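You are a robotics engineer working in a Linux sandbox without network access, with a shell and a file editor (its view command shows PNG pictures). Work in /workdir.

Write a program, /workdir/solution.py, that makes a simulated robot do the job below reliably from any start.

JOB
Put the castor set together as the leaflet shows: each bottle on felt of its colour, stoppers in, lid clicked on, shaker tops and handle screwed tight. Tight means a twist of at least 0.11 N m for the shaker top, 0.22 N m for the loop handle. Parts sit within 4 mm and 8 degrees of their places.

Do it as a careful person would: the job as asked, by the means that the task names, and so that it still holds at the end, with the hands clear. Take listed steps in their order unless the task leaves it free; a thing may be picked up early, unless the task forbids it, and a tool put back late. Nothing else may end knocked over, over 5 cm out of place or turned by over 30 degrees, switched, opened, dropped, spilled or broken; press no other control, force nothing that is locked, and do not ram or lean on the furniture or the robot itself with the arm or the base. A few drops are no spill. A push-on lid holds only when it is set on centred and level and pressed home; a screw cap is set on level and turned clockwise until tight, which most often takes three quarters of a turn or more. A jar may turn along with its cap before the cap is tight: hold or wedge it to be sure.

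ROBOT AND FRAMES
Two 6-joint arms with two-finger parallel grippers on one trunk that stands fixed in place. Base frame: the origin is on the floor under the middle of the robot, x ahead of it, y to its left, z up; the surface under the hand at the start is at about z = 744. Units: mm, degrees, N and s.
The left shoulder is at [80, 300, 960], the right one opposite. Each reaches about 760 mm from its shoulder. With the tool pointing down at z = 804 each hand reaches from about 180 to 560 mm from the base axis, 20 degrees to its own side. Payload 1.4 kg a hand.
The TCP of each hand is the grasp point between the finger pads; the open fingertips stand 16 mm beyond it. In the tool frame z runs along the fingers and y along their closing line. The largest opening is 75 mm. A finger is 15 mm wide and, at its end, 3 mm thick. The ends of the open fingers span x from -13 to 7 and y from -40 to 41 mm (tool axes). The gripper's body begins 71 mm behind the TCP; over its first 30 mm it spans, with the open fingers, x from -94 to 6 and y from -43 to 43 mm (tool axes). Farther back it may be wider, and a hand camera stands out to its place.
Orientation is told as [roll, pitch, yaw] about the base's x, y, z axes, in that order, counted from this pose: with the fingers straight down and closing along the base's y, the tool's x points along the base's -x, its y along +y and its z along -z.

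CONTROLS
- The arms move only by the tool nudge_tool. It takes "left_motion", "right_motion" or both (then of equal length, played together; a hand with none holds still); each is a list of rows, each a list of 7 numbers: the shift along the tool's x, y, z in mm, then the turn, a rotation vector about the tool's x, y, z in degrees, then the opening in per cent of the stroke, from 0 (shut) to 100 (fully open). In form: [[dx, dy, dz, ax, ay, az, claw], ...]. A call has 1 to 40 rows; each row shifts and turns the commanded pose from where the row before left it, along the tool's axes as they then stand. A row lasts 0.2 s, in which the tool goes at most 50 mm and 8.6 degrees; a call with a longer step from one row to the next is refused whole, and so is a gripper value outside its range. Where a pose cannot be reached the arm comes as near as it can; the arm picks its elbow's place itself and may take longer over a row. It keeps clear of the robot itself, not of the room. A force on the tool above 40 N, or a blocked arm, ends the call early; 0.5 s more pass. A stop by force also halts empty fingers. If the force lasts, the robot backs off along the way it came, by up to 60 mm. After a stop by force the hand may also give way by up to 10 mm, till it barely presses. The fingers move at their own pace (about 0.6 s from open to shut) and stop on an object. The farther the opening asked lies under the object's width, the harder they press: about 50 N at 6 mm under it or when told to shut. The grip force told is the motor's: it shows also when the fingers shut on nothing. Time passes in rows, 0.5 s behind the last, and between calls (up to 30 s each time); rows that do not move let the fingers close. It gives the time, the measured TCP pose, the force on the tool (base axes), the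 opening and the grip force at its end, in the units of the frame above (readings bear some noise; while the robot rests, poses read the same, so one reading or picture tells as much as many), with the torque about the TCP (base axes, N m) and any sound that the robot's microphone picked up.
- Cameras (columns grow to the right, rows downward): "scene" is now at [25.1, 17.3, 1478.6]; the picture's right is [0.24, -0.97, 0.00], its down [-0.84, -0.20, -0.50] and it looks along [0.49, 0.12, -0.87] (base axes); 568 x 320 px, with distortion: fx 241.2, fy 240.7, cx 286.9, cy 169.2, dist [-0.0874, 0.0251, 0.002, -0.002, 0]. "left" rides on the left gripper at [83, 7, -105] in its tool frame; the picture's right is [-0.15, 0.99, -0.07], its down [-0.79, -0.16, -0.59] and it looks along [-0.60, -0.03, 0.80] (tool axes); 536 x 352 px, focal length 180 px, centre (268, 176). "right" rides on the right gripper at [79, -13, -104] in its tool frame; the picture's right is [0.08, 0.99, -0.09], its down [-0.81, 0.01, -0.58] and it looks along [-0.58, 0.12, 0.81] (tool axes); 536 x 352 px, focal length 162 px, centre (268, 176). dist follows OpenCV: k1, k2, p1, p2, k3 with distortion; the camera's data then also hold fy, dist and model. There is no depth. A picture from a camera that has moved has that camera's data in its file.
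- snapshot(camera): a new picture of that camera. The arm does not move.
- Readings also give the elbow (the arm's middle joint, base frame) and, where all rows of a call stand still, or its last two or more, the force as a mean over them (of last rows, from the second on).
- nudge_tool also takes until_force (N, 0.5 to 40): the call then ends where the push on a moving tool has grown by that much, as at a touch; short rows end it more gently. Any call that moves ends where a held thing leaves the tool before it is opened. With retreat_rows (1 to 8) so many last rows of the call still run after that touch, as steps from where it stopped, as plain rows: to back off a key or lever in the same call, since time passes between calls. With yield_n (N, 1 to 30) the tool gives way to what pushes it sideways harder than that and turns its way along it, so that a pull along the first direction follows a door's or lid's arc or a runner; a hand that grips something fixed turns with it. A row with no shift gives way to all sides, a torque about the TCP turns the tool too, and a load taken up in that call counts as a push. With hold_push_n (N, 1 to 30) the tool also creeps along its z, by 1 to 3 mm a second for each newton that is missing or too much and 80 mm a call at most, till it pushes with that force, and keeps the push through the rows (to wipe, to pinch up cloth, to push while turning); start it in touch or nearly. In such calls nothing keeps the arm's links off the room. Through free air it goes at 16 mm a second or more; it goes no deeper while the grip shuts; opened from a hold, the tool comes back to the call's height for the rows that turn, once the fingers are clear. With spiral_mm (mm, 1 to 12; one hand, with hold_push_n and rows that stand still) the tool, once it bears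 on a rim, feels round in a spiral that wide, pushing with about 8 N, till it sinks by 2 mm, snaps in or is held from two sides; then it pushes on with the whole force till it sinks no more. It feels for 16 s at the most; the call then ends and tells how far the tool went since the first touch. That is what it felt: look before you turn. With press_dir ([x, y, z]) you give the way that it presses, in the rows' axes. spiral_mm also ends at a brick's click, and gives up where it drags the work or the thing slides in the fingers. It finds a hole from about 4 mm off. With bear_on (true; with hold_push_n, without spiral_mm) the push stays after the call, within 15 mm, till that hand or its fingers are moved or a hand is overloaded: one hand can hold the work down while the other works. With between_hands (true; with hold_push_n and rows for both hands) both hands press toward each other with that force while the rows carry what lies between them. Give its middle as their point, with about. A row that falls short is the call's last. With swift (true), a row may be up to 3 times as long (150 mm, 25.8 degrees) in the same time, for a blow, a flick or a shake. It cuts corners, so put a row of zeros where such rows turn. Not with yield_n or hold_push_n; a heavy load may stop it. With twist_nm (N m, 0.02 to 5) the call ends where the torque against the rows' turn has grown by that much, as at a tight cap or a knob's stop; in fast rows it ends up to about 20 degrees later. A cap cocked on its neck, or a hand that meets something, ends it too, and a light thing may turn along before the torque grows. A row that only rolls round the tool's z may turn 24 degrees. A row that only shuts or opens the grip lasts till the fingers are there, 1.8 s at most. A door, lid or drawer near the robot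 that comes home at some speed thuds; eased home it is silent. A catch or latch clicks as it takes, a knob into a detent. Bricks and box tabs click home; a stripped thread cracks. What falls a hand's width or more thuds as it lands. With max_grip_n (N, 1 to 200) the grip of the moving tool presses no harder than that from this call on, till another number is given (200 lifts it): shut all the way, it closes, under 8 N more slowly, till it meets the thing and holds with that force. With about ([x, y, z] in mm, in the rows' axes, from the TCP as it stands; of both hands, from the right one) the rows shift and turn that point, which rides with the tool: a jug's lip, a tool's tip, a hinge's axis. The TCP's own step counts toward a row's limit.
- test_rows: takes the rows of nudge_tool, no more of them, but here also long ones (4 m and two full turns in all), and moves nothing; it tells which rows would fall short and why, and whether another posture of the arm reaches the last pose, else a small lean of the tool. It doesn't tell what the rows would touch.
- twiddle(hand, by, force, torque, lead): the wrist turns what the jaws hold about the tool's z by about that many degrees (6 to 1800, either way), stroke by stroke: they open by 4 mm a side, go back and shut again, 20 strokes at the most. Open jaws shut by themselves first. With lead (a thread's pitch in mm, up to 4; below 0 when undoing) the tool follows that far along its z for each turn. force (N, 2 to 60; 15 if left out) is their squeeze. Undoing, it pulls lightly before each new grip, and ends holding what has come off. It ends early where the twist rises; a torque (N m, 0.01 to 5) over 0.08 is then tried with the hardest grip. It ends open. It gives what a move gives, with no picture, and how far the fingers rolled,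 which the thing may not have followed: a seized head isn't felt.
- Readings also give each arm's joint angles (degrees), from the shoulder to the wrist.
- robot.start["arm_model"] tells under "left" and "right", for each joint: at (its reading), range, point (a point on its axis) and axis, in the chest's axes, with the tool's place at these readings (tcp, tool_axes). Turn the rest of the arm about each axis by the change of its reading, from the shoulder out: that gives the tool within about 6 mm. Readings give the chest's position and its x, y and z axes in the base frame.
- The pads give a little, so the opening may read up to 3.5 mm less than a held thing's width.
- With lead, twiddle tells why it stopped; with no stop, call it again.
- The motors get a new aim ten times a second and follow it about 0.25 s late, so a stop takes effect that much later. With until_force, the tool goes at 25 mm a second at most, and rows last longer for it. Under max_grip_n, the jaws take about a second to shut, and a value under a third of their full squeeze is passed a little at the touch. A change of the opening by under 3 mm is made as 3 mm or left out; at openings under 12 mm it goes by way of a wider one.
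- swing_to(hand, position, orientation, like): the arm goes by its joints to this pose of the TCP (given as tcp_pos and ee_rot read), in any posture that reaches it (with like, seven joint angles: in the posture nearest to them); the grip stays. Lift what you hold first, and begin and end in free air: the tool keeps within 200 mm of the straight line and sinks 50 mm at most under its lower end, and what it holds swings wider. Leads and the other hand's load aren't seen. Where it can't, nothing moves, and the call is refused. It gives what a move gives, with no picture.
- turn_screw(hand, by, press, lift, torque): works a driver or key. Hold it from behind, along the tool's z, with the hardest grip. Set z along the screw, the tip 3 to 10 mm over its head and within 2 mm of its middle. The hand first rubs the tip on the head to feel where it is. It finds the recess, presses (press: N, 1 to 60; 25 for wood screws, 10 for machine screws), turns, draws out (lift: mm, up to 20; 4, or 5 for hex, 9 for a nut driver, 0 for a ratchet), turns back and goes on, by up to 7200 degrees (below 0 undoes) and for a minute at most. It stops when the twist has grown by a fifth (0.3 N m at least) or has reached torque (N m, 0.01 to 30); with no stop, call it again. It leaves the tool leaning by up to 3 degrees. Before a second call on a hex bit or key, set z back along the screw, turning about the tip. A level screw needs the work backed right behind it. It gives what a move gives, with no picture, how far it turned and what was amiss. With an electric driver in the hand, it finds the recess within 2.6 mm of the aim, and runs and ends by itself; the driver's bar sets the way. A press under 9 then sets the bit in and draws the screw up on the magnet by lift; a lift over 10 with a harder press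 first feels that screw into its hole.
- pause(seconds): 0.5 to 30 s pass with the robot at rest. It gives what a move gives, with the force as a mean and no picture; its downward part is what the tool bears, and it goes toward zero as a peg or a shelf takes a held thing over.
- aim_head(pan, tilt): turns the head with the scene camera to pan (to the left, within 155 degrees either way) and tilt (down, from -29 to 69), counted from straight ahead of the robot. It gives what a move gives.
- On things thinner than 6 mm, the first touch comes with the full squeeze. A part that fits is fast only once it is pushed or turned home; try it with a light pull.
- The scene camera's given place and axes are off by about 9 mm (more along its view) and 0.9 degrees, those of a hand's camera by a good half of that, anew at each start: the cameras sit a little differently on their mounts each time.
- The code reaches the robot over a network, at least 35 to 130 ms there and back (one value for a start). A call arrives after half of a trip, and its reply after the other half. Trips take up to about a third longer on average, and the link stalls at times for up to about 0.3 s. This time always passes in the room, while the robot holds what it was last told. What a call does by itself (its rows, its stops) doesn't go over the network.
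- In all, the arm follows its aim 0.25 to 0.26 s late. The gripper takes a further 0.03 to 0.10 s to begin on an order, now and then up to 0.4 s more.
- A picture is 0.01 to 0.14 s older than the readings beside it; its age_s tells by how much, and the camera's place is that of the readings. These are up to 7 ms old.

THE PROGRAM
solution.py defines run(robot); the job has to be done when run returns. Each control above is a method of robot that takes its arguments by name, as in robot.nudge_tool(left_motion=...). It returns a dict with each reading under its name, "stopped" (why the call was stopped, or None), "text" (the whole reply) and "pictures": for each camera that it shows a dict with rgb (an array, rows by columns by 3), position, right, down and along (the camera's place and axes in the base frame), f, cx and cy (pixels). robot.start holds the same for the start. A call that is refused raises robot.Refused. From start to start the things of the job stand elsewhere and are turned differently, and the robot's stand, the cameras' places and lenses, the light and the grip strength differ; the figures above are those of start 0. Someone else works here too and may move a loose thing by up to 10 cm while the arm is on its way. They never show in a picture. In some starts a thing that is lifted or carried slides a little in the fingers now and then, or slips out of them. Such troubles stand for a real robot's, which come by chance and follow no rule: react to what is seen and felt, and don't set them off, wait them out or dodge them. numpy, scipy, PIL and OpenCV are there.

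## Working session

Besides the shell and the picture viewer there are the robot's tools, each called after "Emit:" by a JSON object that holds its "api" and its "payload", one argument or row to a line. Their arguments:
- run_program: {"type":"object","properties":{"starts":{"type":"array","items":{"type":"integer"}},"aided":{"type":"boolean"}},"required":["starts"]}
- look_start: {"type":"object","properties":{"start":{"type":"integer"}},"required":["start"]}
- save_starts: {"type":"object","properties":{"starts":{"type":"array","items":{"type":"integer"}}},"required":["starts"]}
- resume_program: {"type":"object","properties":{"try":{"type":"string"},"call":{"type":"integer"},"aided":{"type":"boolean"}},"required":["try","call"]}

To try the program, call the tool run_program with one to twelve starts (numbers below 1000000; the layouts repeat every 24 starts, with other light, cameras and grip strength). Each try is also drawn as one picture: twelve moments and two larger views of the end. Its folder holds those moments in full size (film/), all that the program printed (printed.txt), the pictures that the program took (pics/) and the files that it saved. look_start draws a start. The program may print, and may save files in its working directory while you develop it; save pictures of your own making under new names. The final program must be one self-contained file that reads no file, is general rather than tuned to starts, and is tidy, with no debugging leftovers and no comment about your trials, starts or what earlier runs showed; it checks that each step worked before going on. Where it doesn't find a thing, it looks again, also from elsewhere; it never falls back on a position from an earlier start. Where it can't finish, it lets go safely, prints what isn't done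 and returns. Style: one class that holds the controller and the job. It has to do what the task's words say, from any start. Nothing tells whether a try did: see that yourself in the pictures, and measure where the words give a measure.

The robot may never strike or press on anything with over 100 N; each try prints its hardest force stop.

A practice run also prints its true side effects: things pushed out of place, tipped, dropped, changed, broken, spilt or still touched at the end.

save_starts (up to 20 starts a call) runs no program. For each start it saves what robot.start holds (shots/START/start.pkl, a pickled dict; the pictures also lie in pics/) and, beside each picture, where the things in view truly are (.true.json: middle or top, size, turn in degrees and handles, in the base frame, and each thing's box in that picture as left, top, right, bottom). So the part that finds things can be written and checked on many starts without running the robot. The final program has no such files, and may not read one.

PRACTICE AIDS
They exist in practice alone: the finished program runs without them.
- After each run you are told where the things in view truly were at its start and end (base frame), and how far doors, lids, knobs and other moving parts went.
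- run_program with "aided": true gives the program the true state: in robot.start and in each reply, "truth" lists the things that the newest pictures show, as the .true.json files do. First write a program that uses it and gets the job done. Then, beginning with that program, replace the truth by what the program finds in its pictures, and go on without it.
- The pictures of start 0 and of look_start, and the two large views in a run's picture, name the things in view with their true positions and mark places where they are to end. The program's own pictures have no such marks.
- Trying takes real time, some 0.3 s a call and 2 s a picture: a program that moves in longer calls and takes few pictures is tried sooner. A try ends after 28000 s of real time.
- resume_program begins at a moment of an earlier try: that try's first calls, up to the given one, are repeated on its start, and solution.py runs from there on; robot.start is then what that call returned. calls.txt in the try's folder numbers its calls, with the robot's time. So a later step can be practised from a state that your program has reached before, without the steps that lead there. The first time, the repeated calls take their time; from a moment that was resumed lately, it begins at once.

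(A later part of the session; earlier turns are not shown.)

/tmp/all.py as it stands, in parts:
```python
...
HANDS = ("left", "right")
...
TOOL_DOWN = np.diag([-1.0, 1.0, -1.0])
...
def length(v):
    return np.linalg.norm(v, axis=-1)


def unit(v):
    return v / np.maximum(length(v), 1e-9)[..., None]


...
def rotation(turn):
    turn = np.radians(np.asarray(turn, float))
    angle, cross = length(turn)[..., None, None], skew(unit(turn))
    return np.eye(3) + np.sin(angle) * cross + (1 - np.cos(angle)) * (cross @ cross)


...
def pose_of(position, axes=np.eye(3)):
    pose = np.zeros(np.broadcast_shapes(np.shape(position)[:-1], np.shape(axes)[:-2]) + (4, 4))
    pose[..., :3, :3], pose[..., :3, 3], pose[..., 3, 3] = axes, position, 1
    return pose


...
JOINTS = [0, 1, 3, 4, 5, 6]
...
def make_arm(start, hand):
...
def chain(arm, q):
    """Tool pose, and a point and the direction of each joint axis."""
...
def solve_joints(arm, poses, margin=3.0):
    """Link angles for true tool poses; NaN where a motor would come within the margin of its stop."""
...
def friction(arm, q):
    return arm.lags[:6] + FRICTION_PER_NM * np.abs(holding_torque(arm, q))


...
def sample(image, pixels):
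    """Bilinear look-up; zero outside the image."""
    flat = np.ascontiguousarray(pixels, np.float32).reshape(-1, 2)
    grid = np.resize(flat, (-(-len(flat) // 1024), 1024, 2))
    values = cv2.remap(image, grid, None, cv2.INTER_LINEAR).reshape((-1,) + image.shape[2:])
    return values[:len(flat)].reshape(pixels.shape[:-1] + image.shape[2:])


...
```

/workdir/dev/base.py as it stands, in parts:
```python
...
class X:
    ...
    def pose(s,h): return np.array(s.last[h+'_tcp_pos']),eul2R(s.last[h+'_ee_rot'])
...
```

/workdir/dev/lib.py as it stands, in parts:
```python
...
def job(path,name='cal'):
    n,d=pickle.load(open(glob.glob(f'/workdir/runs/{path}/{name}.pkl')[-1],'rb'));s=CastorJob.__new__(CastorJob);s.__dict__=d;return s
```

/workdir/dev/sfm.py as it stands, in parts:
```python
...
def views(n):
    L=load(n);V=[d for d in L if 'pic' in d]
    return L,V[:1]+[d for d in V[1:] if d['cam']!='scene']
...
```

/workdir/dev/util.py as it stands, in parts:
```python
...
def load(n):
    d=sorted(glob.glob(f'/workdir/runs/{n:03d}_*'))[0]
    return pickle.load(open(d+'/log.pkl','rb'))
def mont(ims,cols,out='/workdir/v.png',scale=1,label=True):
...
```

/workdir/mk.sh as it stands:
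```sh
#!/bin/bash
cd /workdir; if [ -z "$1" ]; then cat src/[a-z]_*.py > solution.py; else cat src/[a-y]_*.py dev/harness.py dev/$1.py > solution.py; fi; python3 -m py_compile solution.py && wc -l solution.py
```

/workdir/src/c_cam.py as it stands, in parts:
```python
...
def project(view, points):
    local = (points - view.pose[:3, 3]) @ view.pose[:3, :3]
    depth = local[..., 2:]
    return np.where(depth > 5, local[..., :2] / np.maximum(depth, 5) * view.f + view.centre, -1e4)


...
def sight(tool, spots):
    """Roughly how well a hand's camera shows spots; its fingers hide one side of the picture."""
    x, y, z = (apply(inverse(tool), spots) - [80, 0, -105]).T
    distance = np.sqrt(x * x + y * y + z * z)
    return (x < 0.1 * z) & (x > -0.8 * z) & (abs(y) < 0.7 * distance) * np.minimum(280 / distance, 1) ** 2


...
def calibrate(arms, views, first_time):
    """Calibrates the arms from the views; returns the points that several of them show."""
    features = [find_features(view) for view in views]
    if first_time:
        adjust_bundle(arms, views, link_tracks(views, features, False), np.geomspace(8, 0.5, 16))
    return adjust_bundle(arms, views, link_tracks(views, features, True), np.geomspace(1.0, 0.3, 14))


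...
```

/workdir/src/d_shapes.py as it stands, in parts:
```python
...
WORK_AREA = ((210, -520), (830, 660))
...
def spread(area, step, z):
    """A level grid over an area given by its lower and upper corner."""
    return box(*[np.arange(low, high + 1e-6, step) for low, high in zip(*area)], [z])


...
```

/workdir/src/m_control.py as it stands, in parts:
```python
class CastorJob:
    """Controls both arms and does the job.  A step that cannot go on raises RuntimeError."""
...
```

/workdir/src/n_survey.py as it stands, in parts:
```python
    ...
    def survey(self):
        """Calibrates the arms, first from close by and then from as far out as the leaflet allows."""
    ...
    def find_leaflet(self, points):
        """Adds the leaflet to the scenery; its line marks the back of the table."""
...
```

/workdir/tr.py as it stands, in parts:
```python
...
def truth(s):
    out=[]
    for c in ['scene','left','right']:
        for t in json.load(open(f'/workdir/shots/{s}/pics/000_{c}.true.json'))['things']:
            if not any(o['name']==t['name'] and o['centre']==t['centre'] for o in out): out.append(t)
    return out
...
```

```bash
cd /workdir && sed -i 's/    return (x < 0.1 \* z) & (x > -0.8 \* z) & (abs(y) < 0.7 \* distance) \* np/    return ((x < 0.1 * z) \& (x > -0.8 * z) \& (abs(y) < 0.7 * distance)) * np/' src/c_cam.py && rm -rf runs/021*
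cat > dev/fake.py <<'E'
from lib import *
class Fake:
    Refused=ValueError
    def __init__(s,k):
        s.start=pickle.load(open(f'/workdir/shots/{k}/start.pkl','rb'));s.a={h:make_arm(s.start,h) for h in HANDS};s.t=0;s.n=0;s.width={h:0 for h in HANDS};s.truth=[]
    def read(s,text=''):
        r=dict(stopped=None,text=text,time_s=s.t,pictures={})
        for h,a in s.a.items():
            T=chain(a,a.motors)[0];q=np.zeros(7);q[JOINTS]=a.motors
            r.update({h+'_tcp_pos':list(T[:3,3]),h+'_ee_rot':list(Rotation.from_matrix(T[:3,:3]@TOOL_DOWN.T).as_euler('xyz',degrees=True)),h+'_joint angles':list(q),h+'_grip_width':max(a.claw,s.width[h]),h+'_wrist_force':[0,0,0],h+'_mean force':[0,0,0],h+'_wrist_torque':[0,0,0],h+'_grip_force':0})
        return r
    def nudge_tool(s,**k):
        s.n+=1;text=''
        for h,a in s.a.items():
            R=np.array(k.get(h+'_motion',[]))
            if not len(R): continue
            assert len(R)<=40 and np.isfinite(R).all() and length(R[:,:3]).max()<=50 and length(R[:,3:6]).max()<=8.6 and 0<=R[:,6].min() and R[:,6].max()<=100
            C=[]
            for r in R: a.command=a.command@pose_of(r[:3],rotation(r[3:6]));C.append(a.command);s.t+=.2;a.claw=r[6]*.75
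            a.limits[2,0]=15
            for q in solve_joints(a,np.array(C),0):
                if np.isnan(q[0]): text='out of reach';print('FAKE out of reach');break
                f=friction(a,q);a.motors=np.clip(a.motors,q-f,q+f)
        s.t+=.6;return s.read(text)
    def swing_to(s,hand,**k): s.n+=1;a=s.a[hand];a.command=chain(a,a.motors)[0];return s.read()
    def pause(s,seconds): s.n+=1;s.t+=seconds;return s.read()
    def snapshot(s,camera): s.n+=1;s.t+=.1;return dict(pictures={camera:s.start['pictures'][camera]},text='',stopped=None)
if __name__=='__main__':
    W=job('020_start10').W;calibrate=lambda *a:(W,np.zeros(48))
    s=CastorJob(Fake(10));import lib;lib.calibrate=calibrate;s.survey();print(len(s.views),s.robot.t)
    sp=spread(WORK_AREA,80,744);print(sum(sight(v.tool,sp) for v in s.views).reshape(8,-1).round(1)[::-1,::-1])
E
./mk.sh e13; cd dev; export OPENBLAS_NUM_THREADS=1; python3 fake.py
```

```text
1138 solution.py
48 188.99999999999787
[[ 2.1  2.9  3.7  4.5  5.   5.7  6.2  6.4  6.   5.8  5.6  5.2  5.2  4.3  2.7]
 [ 2.8  3.8  5.2  6.8  7.5  7.1  8.1  9.2  8.6  7.6  7.6  8.   6.8  5.3  4. ]
 [ 3.3  5.4  7.   7.5  9.   7.7  8.6 10.7 11.2 10.1  9.8  9.   7.9  6.5  3.8]
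 [ 3.1  6.1  8.2  7.7  9.3 10.3 10.3 12.1  9.9  9.3  7.6  7.9  6.8  6.4  4.6]
 [ 4.1  5.6  6.   7.6  8.7  7.9 10.  11.4 11.9 10.2  9.3  8.7  6.6  7.2  5. ]
 [ 2.7  2.8  5.7  6.3  7.6  8.1  9.4 11.3 11.3 11.1  8.1  7.9  8.1  6.8  3.9]
 [ 1.6  2.7  2.5  4.6  4.3  6.7  6.9  7.6  6.9  6.1  6.4  5.8  3.7  3.6  3.7]
 [ 0.8  0.6  1.5  0.9  2.4  1.7  2.6  3.9  2.6  2.3  1.9  1.2  1.6  1.5  1.2]]
```

Emit:
{"api": "run_program", "payload": {
  "starts": [2,5,7,14,20,22,23],
  "aided": true
}}

```text
start 2: the program ran to its end; ended at 207 s after 103 calls; force stops 0; side effects: none; picture: runs/022_start2/film.png
truly, at the start (base frame, mm): castor stand middle [446.0, 106.0, 790.0], turned -90.0 degrees; bottle frame middle [347.0, -108.0, 763.0], turned 115.0 degrees; red vinegar bottle middle [653.0, 85.0, 801.0], turned -26.0 degrees; yellow oil bottle middle [623.0, 448.0, 801.0], turned 76.0 degrees; green pepper shaker middle [281.0, 149.0, 794.0], turned 9.0 degrees; white salt shaker middle [409.0, 297.0, 794.0], turned -140.0 degrees; blue mustard jar middle [460.0, 403.0, 790.0], turned -79.0 degrees; glass stopper middle [518.0, 271.0, 771.0], turned -130.0 degrees; glass stopper middle [617.0, 44.0, 771.0], turned -177.0 degrees; shaker top middle [675.0, 386.0, 761.0], turned -149.0 degrees; shaker top middle [532.0, 548.0, 761.0], turned -159.0 degrees; mustard lid middle [446.0, 518.0, 766.0], turned -106.0 degrees; loop handle middle [565.0, -262.0, 763.0], turned 46.0 degrees; stopper holder middle [488.0, -135.0, 763.0], turned -83.0 degrees
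truly, at the end (base frame, mm): castor stand middle [446.0, 106.0, 790.0], turned -90.0 degrees; bottle frame middle [347.0, -108.0, 763.0], turned 115.0 degrees; red vinegar bottle middle [653.0, 85.0, 801.0], turned -26.0 degrees; yellow oil bottle middle [623.0, 448.0, 801.0], turned 76.0 degrees; green pepper shaker middle [281.0, 149.0, 794.0], turned 9.0 degrees; white salt shaker middle [409.0, 297.0, 794.0], turned -140.0 degrees; blue mustard jar middle [460.0, 403.0, 790.0], turned -79.0 degrees; glass stopper middle [518.0, 271.0, 771.0], turned -130.0 degrees; glass stopper middle [617.0, 44.0, 771.0], turned -177.0 degrees; shaker top middle [675.0, 386.0, 761.0], turned -149.0 degrees; shaker top middle [532.0, 548.0, 761.0], turned -159.0 degrees; mustard lid middle [446.0, 518.0, 766.0], turned -106.0 degrees; loop handle middle [565.0, -262.0, 763.0], turned 46.0 degrees
[ 3 12 52] 6166 128
CHECKPOINT cal call 103 t 200.4

start 5: the program ran to its end; ended at 204 s after 103 calls; force stops 0; side effects: none; picture: runs/022_start5/film.png
truly, at the start (base frame, mm): castor stand middle [573.0, 48.0, 776.0], turned 173.0 degrees; bottle frame middle [339.0, -133.0, 747.0], turned -111.0 degrees; red vinegar bottle middle [414.0, 320.0, 787.0], turned 109.0 degrees; yellow oil bottle middle [574.0, 240.0, 787.0], turned 180.0 degrees; green pepper shaker middle [580.0, 483.0, 780.0], turned 161.0 degrees; white salt shaker middle [349.0, 150.0, 780.0], turned 17.0 degrees; blue mustard jar middle [511.0, 263.0, 775.0], turned 85.0 degrees; glass stopper middle [568.0, -330.0, 755.0], turned -48.0 degrees; glass stopper middle [461.0, -178.0, 755.0], turned -169.0 degrees; shaker top middle [391.0, 34.0, 744.0], turned 15.0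 degrees; shaker top middle [377.0, 417.0, 744.0], turned 27.0 degrees; mustard lid middle [331.0, 205.0, 749.0], turned 68.0 degrees; loop handle middle [601.0, -190.0, 745.0], turned -34.0 degrees; stopper holder middle [528.0, -219.0, 747.0], turned -98.0 degrees
truly, at the end (base frame, mm): castor stand middle [573.0, 48.0, 776.0], turned 173.0 degrees; bottle frame middle [339.0, -133.0, 747.0], turned -111.0 degrees; red vinegar bottle middle [414.0, 320.0, 787.0], turned 109.0 degrees; yellow oil bottle middle [574.0, 240.0, 787.0], turned 180.0 degrees; green pepper shaker middle [580.0, 483.0, 780.0], turned 161.0 degrees; white salt shaker middle [349.0, 150.0, 780.0], turned 17.0 degrees; blue mustard jar middle [511.0, 263.0, 775.0], turned 85.0 degrees; glass stopper middle [568.0, -330.0, 755.0], turned -48.0 degrees; glass stopper middle [461.0, -178.0, 755.0], turned -169.0 degrees; shaker top middle [391.0, 34.0, 744.0], turned 15.0 degrees; shaker top middle [377.0, 417.0, 744.0], turned 27.0 degrees; mustard lid middle [331.0, 205.0, 749.0], turned 68.0 degrees; loop handle middle [601.0, -190.0, 745.0], turned -34.0 degrees
[13 20 68] 6144 133
CHECKPOINT cal call 103 t 197.1

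start 7: the program ran to its end; ended at 216 s after 103 calls; force stops 0; side effects: none; picture: runs/022_start7/film.png
truly, at the start (base frame, mm): castor stand middle [474.0, 142.0, 790.0], turned 100.0 degrees; bottle frame middle [479.0, -206.0, 763.0], turned 25.0 degrees; red vinegar bottle middle [603.0, 169.0, 800.0], turned 108.0 degrees; yellow oil bottle middle [479.0, 373.0, 800.0], turned 139.0 degrees; green pepper shaker middle [544.0, 308.0, 793.0], turned -124.0 degrees; white salt shaker middle [663.0, 102.0, 793.0], turned 92.0 degrees; blue mustard jar middle [491.0, 447.0, 789.0], turned -91.0 degrees; glass stopper middle [563.0, -76.0, 771.0], turned -56.0 degrees; glass stopper middle [694.0, -181.0, 771.0], turned 112.0 degrees; shaker top middle [571.0, 364.0, 761.0], turned -180.0 degrees; shaker top middle [391.0, 387.0, 761.0], turned -169.0 degrees; mustard lid middle [406.0, 267.0, 766.0], turned -3.0 degrees; loop handle middle [517.0, 15.0, 760.0], turned 62.0 degrees
truly, at the end (base frame, mm): castor stand middle [474.0, 142.0, 790.0], turned 100.0 degrees; bottle frame middle [479.0, -206.0, 763.0], turned 25.0 degrees; red vinegar bottle middle [603.0, 169.0, 800.0], turned 108.0 degrees; yellow oil bottle middle [479.0, 373.0, 800.0], turned 139.0 degrees; green pepper shaker middle [544.0, 308.0, 793.0], turned -124.0 degrees; white salt shaker middle [663.0, 102.0, 793.0], turned 92.0 degrees; blue mustard jar middle [491.0, 447.0, 789.0], turned -91.0 degrees; glass stopper middle [563.0, -76.0, 771.0], turned -56.0 degrees; glass stopper middle [694.0, -181.0, 771.0], turned 112.0 degrees; shaker top middle [571.0, 364.0, 761.0], turned -180.0 degrees; shaker top middle [391.0, 387.0, 761.0], turned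 -169.0 degrees; mustard lid middle [406.0, 267.0, 766.0], turned -3.0 degrees; loop handle middle [517.0, 15.0, 760.0], turned 62.0 degrees
[14 32 70] 6157 136
CHECKPOINT cal call 103 t 206.8

start 14: the program ran to its end; ended at 211 s after 103 calls; force stops 0; side effects: none; picture: runs/022_start14/film.png
truly, at the start (base frame, mm): castor stand middle [423.0, 263.0, 781.0], turned -172.0 degrees; bottle frame middle [349.0, 49.0, 753.0], turned -106.0 degrees; red vinegar bottle middle [258.0, 454.0, 792.0], turned -69.0 degrees; yellow oil bottle middle [439.0, 476.0, 792.0], turned -12.0 degrees; green pepper shaker middle [262.0, 314.0, 784.0], turned 76.0 degrees; white salt shaker middle [324.0, 537.0, 784.0], turned -12.0 degrees; blue mustard jar middle [637.0, 514.0, 780.0], turned -68.0 degrees; glass stopper middle [233.0, 199.0, 761.0], turned -81.0 degrees; glass stopper middle [575.0, -12.0, 761.0], turned 41.0 degrees; shaker top middle [501.0, 549.0, 751.0], turned 168.0 degrees; shaker top middle [301.0, 244.0, 751.0], turned -43.0 degrees; mustard lid middle [521.0, 618.0, 755.0], turned 93.0 degrees; loop handle middle [483.0, -54.0, 750.0], turned 12.0 degrees; stopper holder middle [528.0, -39.0, 753.0], turned -81.0 degrees
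truly, at the end (base frame, mm): castor stand middle [423.0, 263.0, 781.0], turned -172.0 degrees; bottle frame middle [349.0, 49.0, 753.0], turned -106.0 degrees; red vinegar bottle middle [258.0, 454.0, 792.0], turned -69.0 degrees; yellow oil bottle middle [439.0, 476.0, 792.0], turned -12.0 degrees; green pepper shaker middle [262.0, 314.0, 784.0], turned 76.0 degrees; white salt shaker middle [324.0, 537.0, 784.0], turned -12.0 degrees; blue mustard jar middle [637.0, 514.0, 780.0], turned -68.0 degrees; glass stopper middle [233.0, 199.0, 761.0], turned -81.0 degrees; glass stopper middle [575.0, -12.0, 761.0], turned 41.0 degrees; shaker top middle [501.0, 549.0, 751.0], turned 168.0 degrees; shaker top middle [301.0, 244.0, 751.0], turned -43.0 degrees; mustard lid middle [521.0, 618.0, 755.0], turned 93.0 degrees; loop handle middle [483.0, -54.0, 750.0], turned 12.0 degrees
[24 31 72] 6176 136
CHECKPOINT cal call 103 t 202.4

start 20: the program ran to its end; ended at 201 s after 103 calls; force stops 0; side effects: none; picture: runs/022_start20/film.png
truly, at the start (base frame, mm): castor stand middle [484.0, -133.0, 778.0], turned -99.0 degrees; bottle frame middle [684.0, -325.0, 750.0], turned -91.0 degrees; red vinegar bottle middle [557.0, 293.0, 788.0], turned -18.0 degrees; yellow oil bottle middle [713.0, 96.0, 788.0], turned 136.0 degrees; green pepper shaker middle [525.0, 78.0, 781.0], turned 102.0 degrees; white salt shaker middle [688.0, 204.0, 781.0], turned 18.0 degrees; blue mustard jar middle [485.0, 193.0, 777.0], turned 161.0 degrees; glass stopper middle [702.0, -120.0, 758.0], turned -137.0 degrees; glass stopper middle [531.0, -455.0, 758.0], turned -128.0 degrees; shaker top middle [464.0, 273.0, 748.0], turned 55.0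 degrees; shaker top middle [733.0, 305.0, 748.0], turned 144.0 degrees; mustard lid middle [440.0, 43.0, 753.0], turned -44.0 degrees; loop handle middle [389.0, -354.0, 751.0], turned -126.0 degrees; stopper holder middle [456.0, -347.0, 750.0], turned 56.0 degrees; leaflet middle [460.0, 785.0, 869.0], turned 173.0 degrees
truly, at the end (base frame, mm): castor stand middle [484.0, -133.0, 778.0], turned -99.0 degrees; bottle frame middle [684.0, -325.0, 750.0], turned -91.0 degrees; red vinegar bottle middle [557.0, 293.0, 788.0], turned -18.0 degrees; yellow oil bottle middle [713.0, 96.0, 788.0], turned 136.0 degrees; green pepper shaker middle [525.0, 78.0, 781.0], turned 102.0 degrees; white salt shaker middle [688.0, 204.0, 781.0], turned 18.0 degrees; blue mustard jar middle [485.0, 193.0, 777.0], turned 161.0 degrees; glass stopper middle [702.0, -120.0, 758.0], turned -137.0 degrees; glass stopper middle [531.0, -455.0, 758.0], turned -128.0 degrees; shaker top middle [464.0, 273.0, 748.0], turned 55.0 degrees; shaker top middle [733.0, 305.0, 748.0], turned 144.0 degrees; mustard lid middle [440.0, 43.0, 753.0], turned -44.0 degrees; loop handle middle [389.0, -354.0, 751.0], turned -126.0 degrees
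[ 1  8 65] 6156 130
CHECKPOINT cal call 103 t 195.4

start 22: the program ran to its end; ended at 206 s after 103 calls; force stops 0; side effects: none; picture: runs/022_start22/film.png
truly, at the start (base frame, mm): castor stand middle [484.0, 196.0, 782.0], turned -8.0 degrees; bottle frame middle [427.0, -120.0, 752.0], turned 54.0 degrees; red vinegar bottle middle [335.0, 288.0, 793.0], turned -141.0 degrees; yellow oil bottle middle [312.0, 195.0, 793.0], turned -21.0 degrees; green pepper shaker middle [415.0, 471.0, 785.0], turned -63.0 degrees; white salt shaker middle [523.0, 519.0, 785.0], turned -104.0 degrees; blue mustard jar middle [489.0, 428.0, 781.0], turned 173.0 degrees; glass stopper middle [638.0, -43.0, 761.0], turned 86.0 degrees; glass stopper middle [541.0, -14.0, 774.0], turned -15.0 degrees; shaker top middle [304.0, 85.0, 750.0], turned 68.0 degrees; shaker top middle [325.0, 412.0, 750.0], turned 111.0 degrees; mustard lid middle [340.0, 22.0, 755.0], turned 121.0 degrees; loop handle middle [608.0, 34.0, 753.0], turned 170.0 degrees; stopper holder middle [603.0, -85.0, 752.0], turned -60.0 degrees
truly, at the end (base frame, mm): castor stand middle [484.0, 196.0, 782.0], turned -8.0 degrees; bottle frame middle [427.0, -120.0, 752.0], turned 54.0 degrees; red vinegar bottle middle [335.0, 288.0, 793.0], turned -141.0 degrees; yellow oil bottle middle [312.0, 195.0, 793.0], turned -21.0 degrees; green pepper shaker middle [415.0, 471.0, 785.0], turned -63.0 degrees; white salt shaker middle [523.0, 519.0, 785.0], turned -104.0 degrees; blue mustard jar middle [489.0, 428.0, 781.0], turned 173.0 degrees; glass stopper middle [638.0, -43.0, 761.0], turned 86.0 degrees; glass stopper middle [541.0, -14.0, 774.0], turned -15.0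 degrees; shaker top middle [304.0, 85.0, 750.0], turned 68.0 degrees; shaker top middle [325.0, 412.0, 750.0], turned 111.0 degrees; mustard lid middle [340.0, 22.0, 755.0], turned 121.0 degrees; loop handle middle [608.0, 34.0, 753.0], turned 170.0 degrees
[22 26 68] 6165 136
CHECKPOINT cal call 103 t 198.6

start 23: the program ran to its end; ended at 203 s after 103 calls; force stops 0; side effects: none; picture: runs/022_start23/film.png
truly, at the start (base frame, mm): castor stand middle [374.0, 155.0, 790.0], turned 26.0 degrees; bottle frame middle [372.0, -142.0, 760.0], turned -91.0 degrees; red vinegar bottle middle [555.0, 344.0, 801.0], turned -61.0 degrees; yellow oil bottle middle [259.0, 521.0, 801.0], turned -52.0 degrees; green pepper shaker middle [374.0, 443.0, 794.0], turned 58.0 degrees; white salt shaker middle [298.0, 337.0, 794.0], turned -32.0 degrees; blue mustard jar middle [406.0, 322.0, 789.0], turned 17.0 degrees; glass stopper middle [599.0, -172.0, 769.0], turned 0.0 degrees; glass stopper middle [563.0, 113.0, 769.0], turned -125.0 degrees; shaker top middle [454.0, 463.0, 758.0], turned 138.0 degrees; shaker top middle [254.0, 393.0, 758.0], turned 31.0 degrees; mustard lid middle [354.0, 545.0, 763.0], turned -94.0 degrees; loop handle middle [398.0, -266.0, 757.0], turned 27.0 degrees; stopper holder middle [513.0, -127.0, 760.0], turned -86.0 degrees
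truly, at the end (base frame, mm): castor stand middle [374.0, 155.0, 790.0], turned 26.0 degrees; bottle frame middle [372.0, -142.0, 760.0], turned -91.0 degrees; red vinegar bottle middle [555.0, 344.0, 801.0], turned -61.0 degrees; yellow oil bottle middle [259.0, 521.0, 801.0], turned -52.0 degrees; green pepper shaker middle [374.0, 443.0, 794.0], turned 58.0 degrees; white salt shaker middle [298.0, 337.0, 794.0], turned -32.0 degrees; blue mustard jar middle [406.0, 322.0, 789.0], turned 17.0 degrees; glass stopper middle [599.0, -172.0, 769.0], turned 0.0 degrees; glass stopper middle [563.0, 113.0, 769.0], turned -125.0 degrees; shaker top middle [454.0, 463.0, 758.0], turned 138.0 degrees; shaker top middle [254.0, 393.0, 758.0], turned 31.0 degrees; mustard lid middle [354.0, 545.0, 763.0], turned -94.0 degrees; loop handle middle [398.0, -266.0, 757.0], turned 27.0 degrees
[ 4 24 68] 6144 138
CHECKPOINT cal call 103 t 196.9
```

```bash
cd /workdir; ls runs | tail -8
```

```text
020_start3
022_start14
022_start2
022_start20
022_start22
022_start23
022_start5
022_start7
```

```bash
cd /workdir/dev && cat > a25.py <<'E'
from lib import *
os.makedirs('sv',exist_ok=True);ims=[]
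for k in (1,3,10,15,2,5,7,14,20,22,23):
    s=job(f'02[02]_start{k}');s.views=s.views[:-1]
    if k in(1,3,10,15): s.W,_=calibrate(list(s.arms.values()),s.views,False);s.table=744.;s.find_leaflet(s.W)
    pickle.dump(s.__dict__,open(f'sv/{k}.pkl','wb'))
    L=s.leaflet;o=(L[1]+L[5])/2;ex=unit(L[5]-L[1]);ey=unit(L[3]-L[1]);X,Y=np.meshgrid(np.arange(-225,225,.8),np.arange(310,0,-.8));P=o+X[...,None]*ex+Y[...,None]*ey;A=0;B=1e-30
    for v in s.views:
        uv=project(v,P);w=(sample(v.clear,uv)*(200/length(P-v.pose[:3,3]))**8)[...,None];A=A+w*sample(v.rgb,uv);B=B+w
    im=A/B;ims.append(np.clip(im/np.median(im,axis=(0,1))*215,0,255).astype(np.uint8))
mont(ims[:9],3)
E
cat >> lib.py <<'E'
SV=(1,3,10,15,2,5,7,14,20,22,23)
def sv(k):
    s=CastorJob.__new__(CastorJob);s.__dict__=pickle.load(open(f'/workdir/dev/sv/{k}.pkl','rb'));return s
E
export OPENBLAS_NUM_THREADS=1; python3 a25.py
```

```text
(no output)
```

View /workdir/v.png

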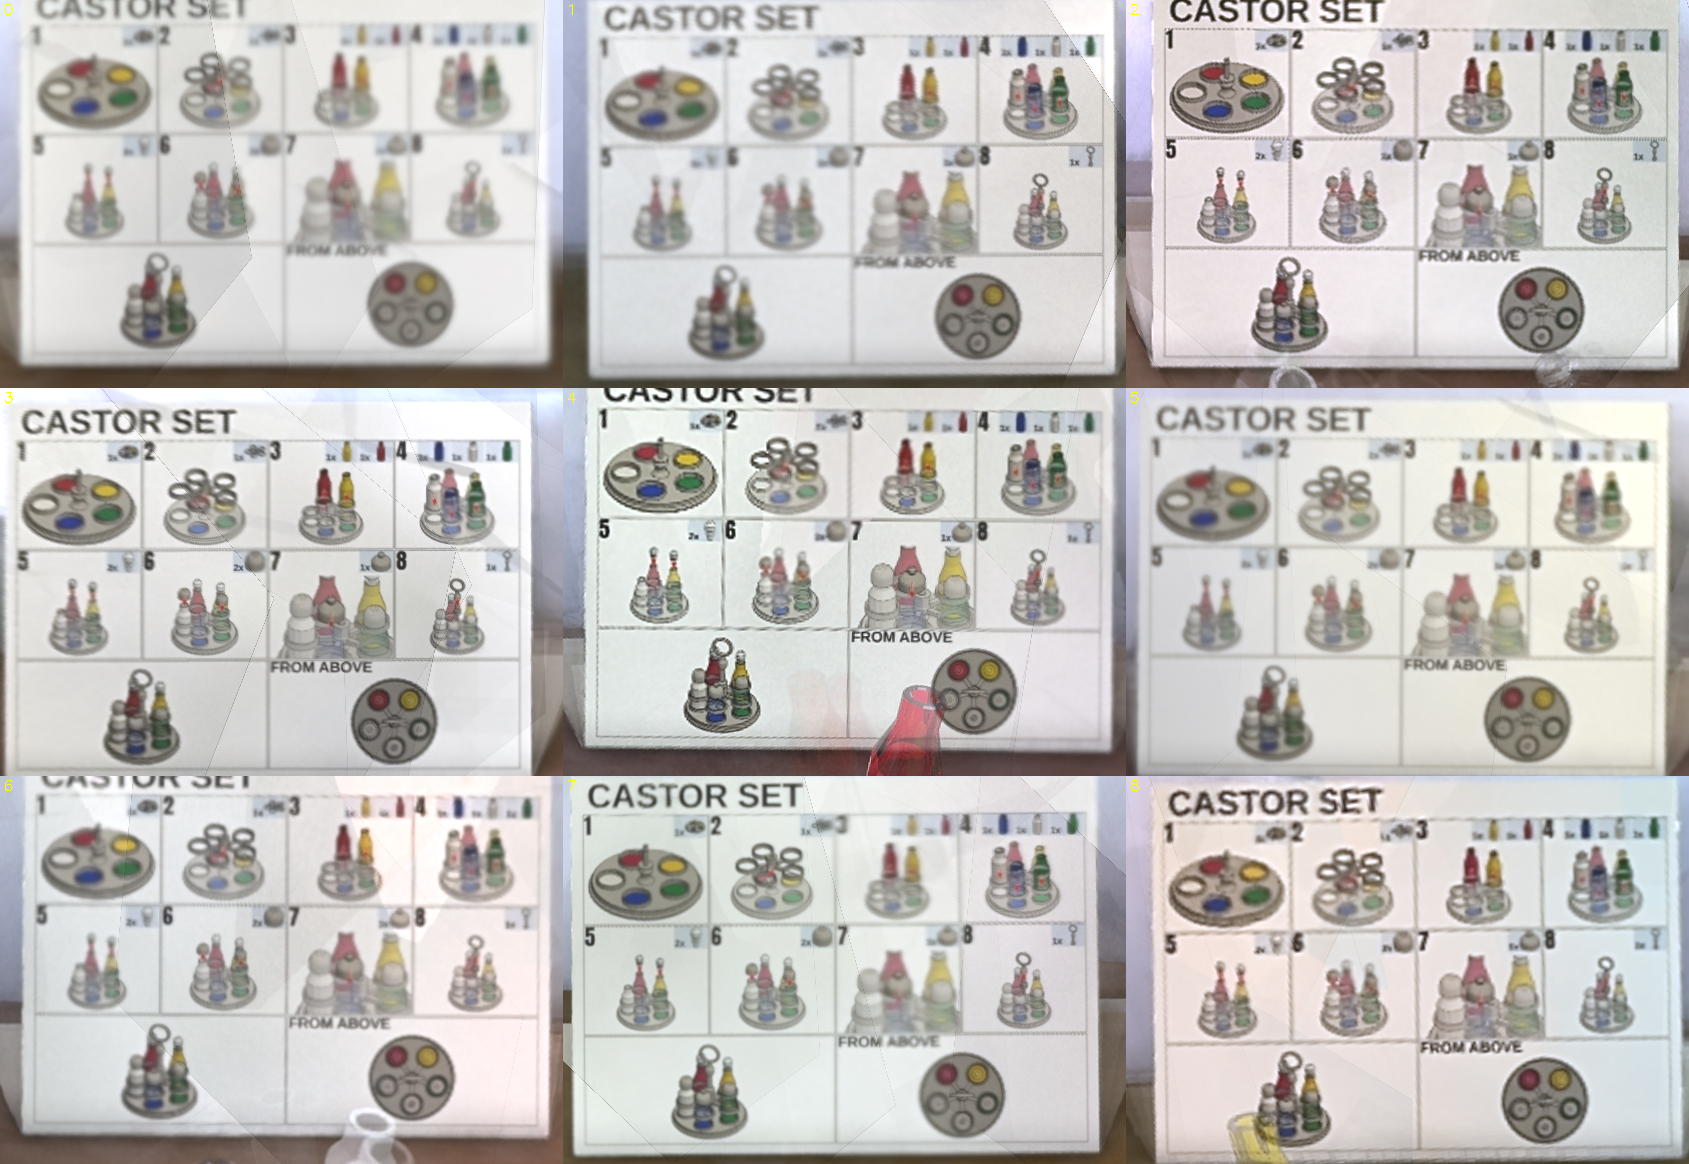

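```bash
cd /workdir && sed -i 's/^LEAFLET = .*/LEAFLET = (420, 315)/' src/d_shapes.py && cd dev && cat > a26.py <<'E'
from lib import *
ims=[]
def colours(views,P):
    C=[];Wt=[]
    for v in views:
        uv=project(v,P);C.append(sample(v.rgb,uv));Wt.append(sample(v.clear,uv)*np.minimum(280/length(P-v.pose[:3,3]),1)**3)
    return np.array(C).astype(np.float32),np.array(Wt)
for k in (3,14,20,22):
    s=sv(k);P=spread(WORK_AREA,2,truth(k)[0]['foot_top_z'][0]+14);t0=time.time();C,W=colours(s.views,P)
    L=np.log(C+12)
    for l,w in zip(L,W):
        m=(w>.1)&(P[:,0]>330)&(P[:,0]<600)&(abs(P[:,1]-50)<400)
        l-=np.median(l[m],0) if m.sum()>50 else np.median(l[w>0],0)
    M=(L*W[...,None]).sum(0)/(W.sum(0)[:,None]+1e-6);D=np.minimum(length(L+1.5*(L-L.mean(2,keepdims=True)))/.8,1);O=(D*W).sum(0)/(W.sum(0)+.3)
    f=lambda a:np.clip(a,0,255).astype(np.uint8).reshape((311,591)+a.shape[1:])[::-1,::-1];ims+=[f(60*np.exp(M)),f(O**2*255)];print(time.time()-t0)
mont(ims,2)
E
export OPENBLAS_NUM_THREADS=1; python3 a26.py
```

```text
2.052370071411133
1.599592924118042
1.5043268203735352
1.7002902030944824
```

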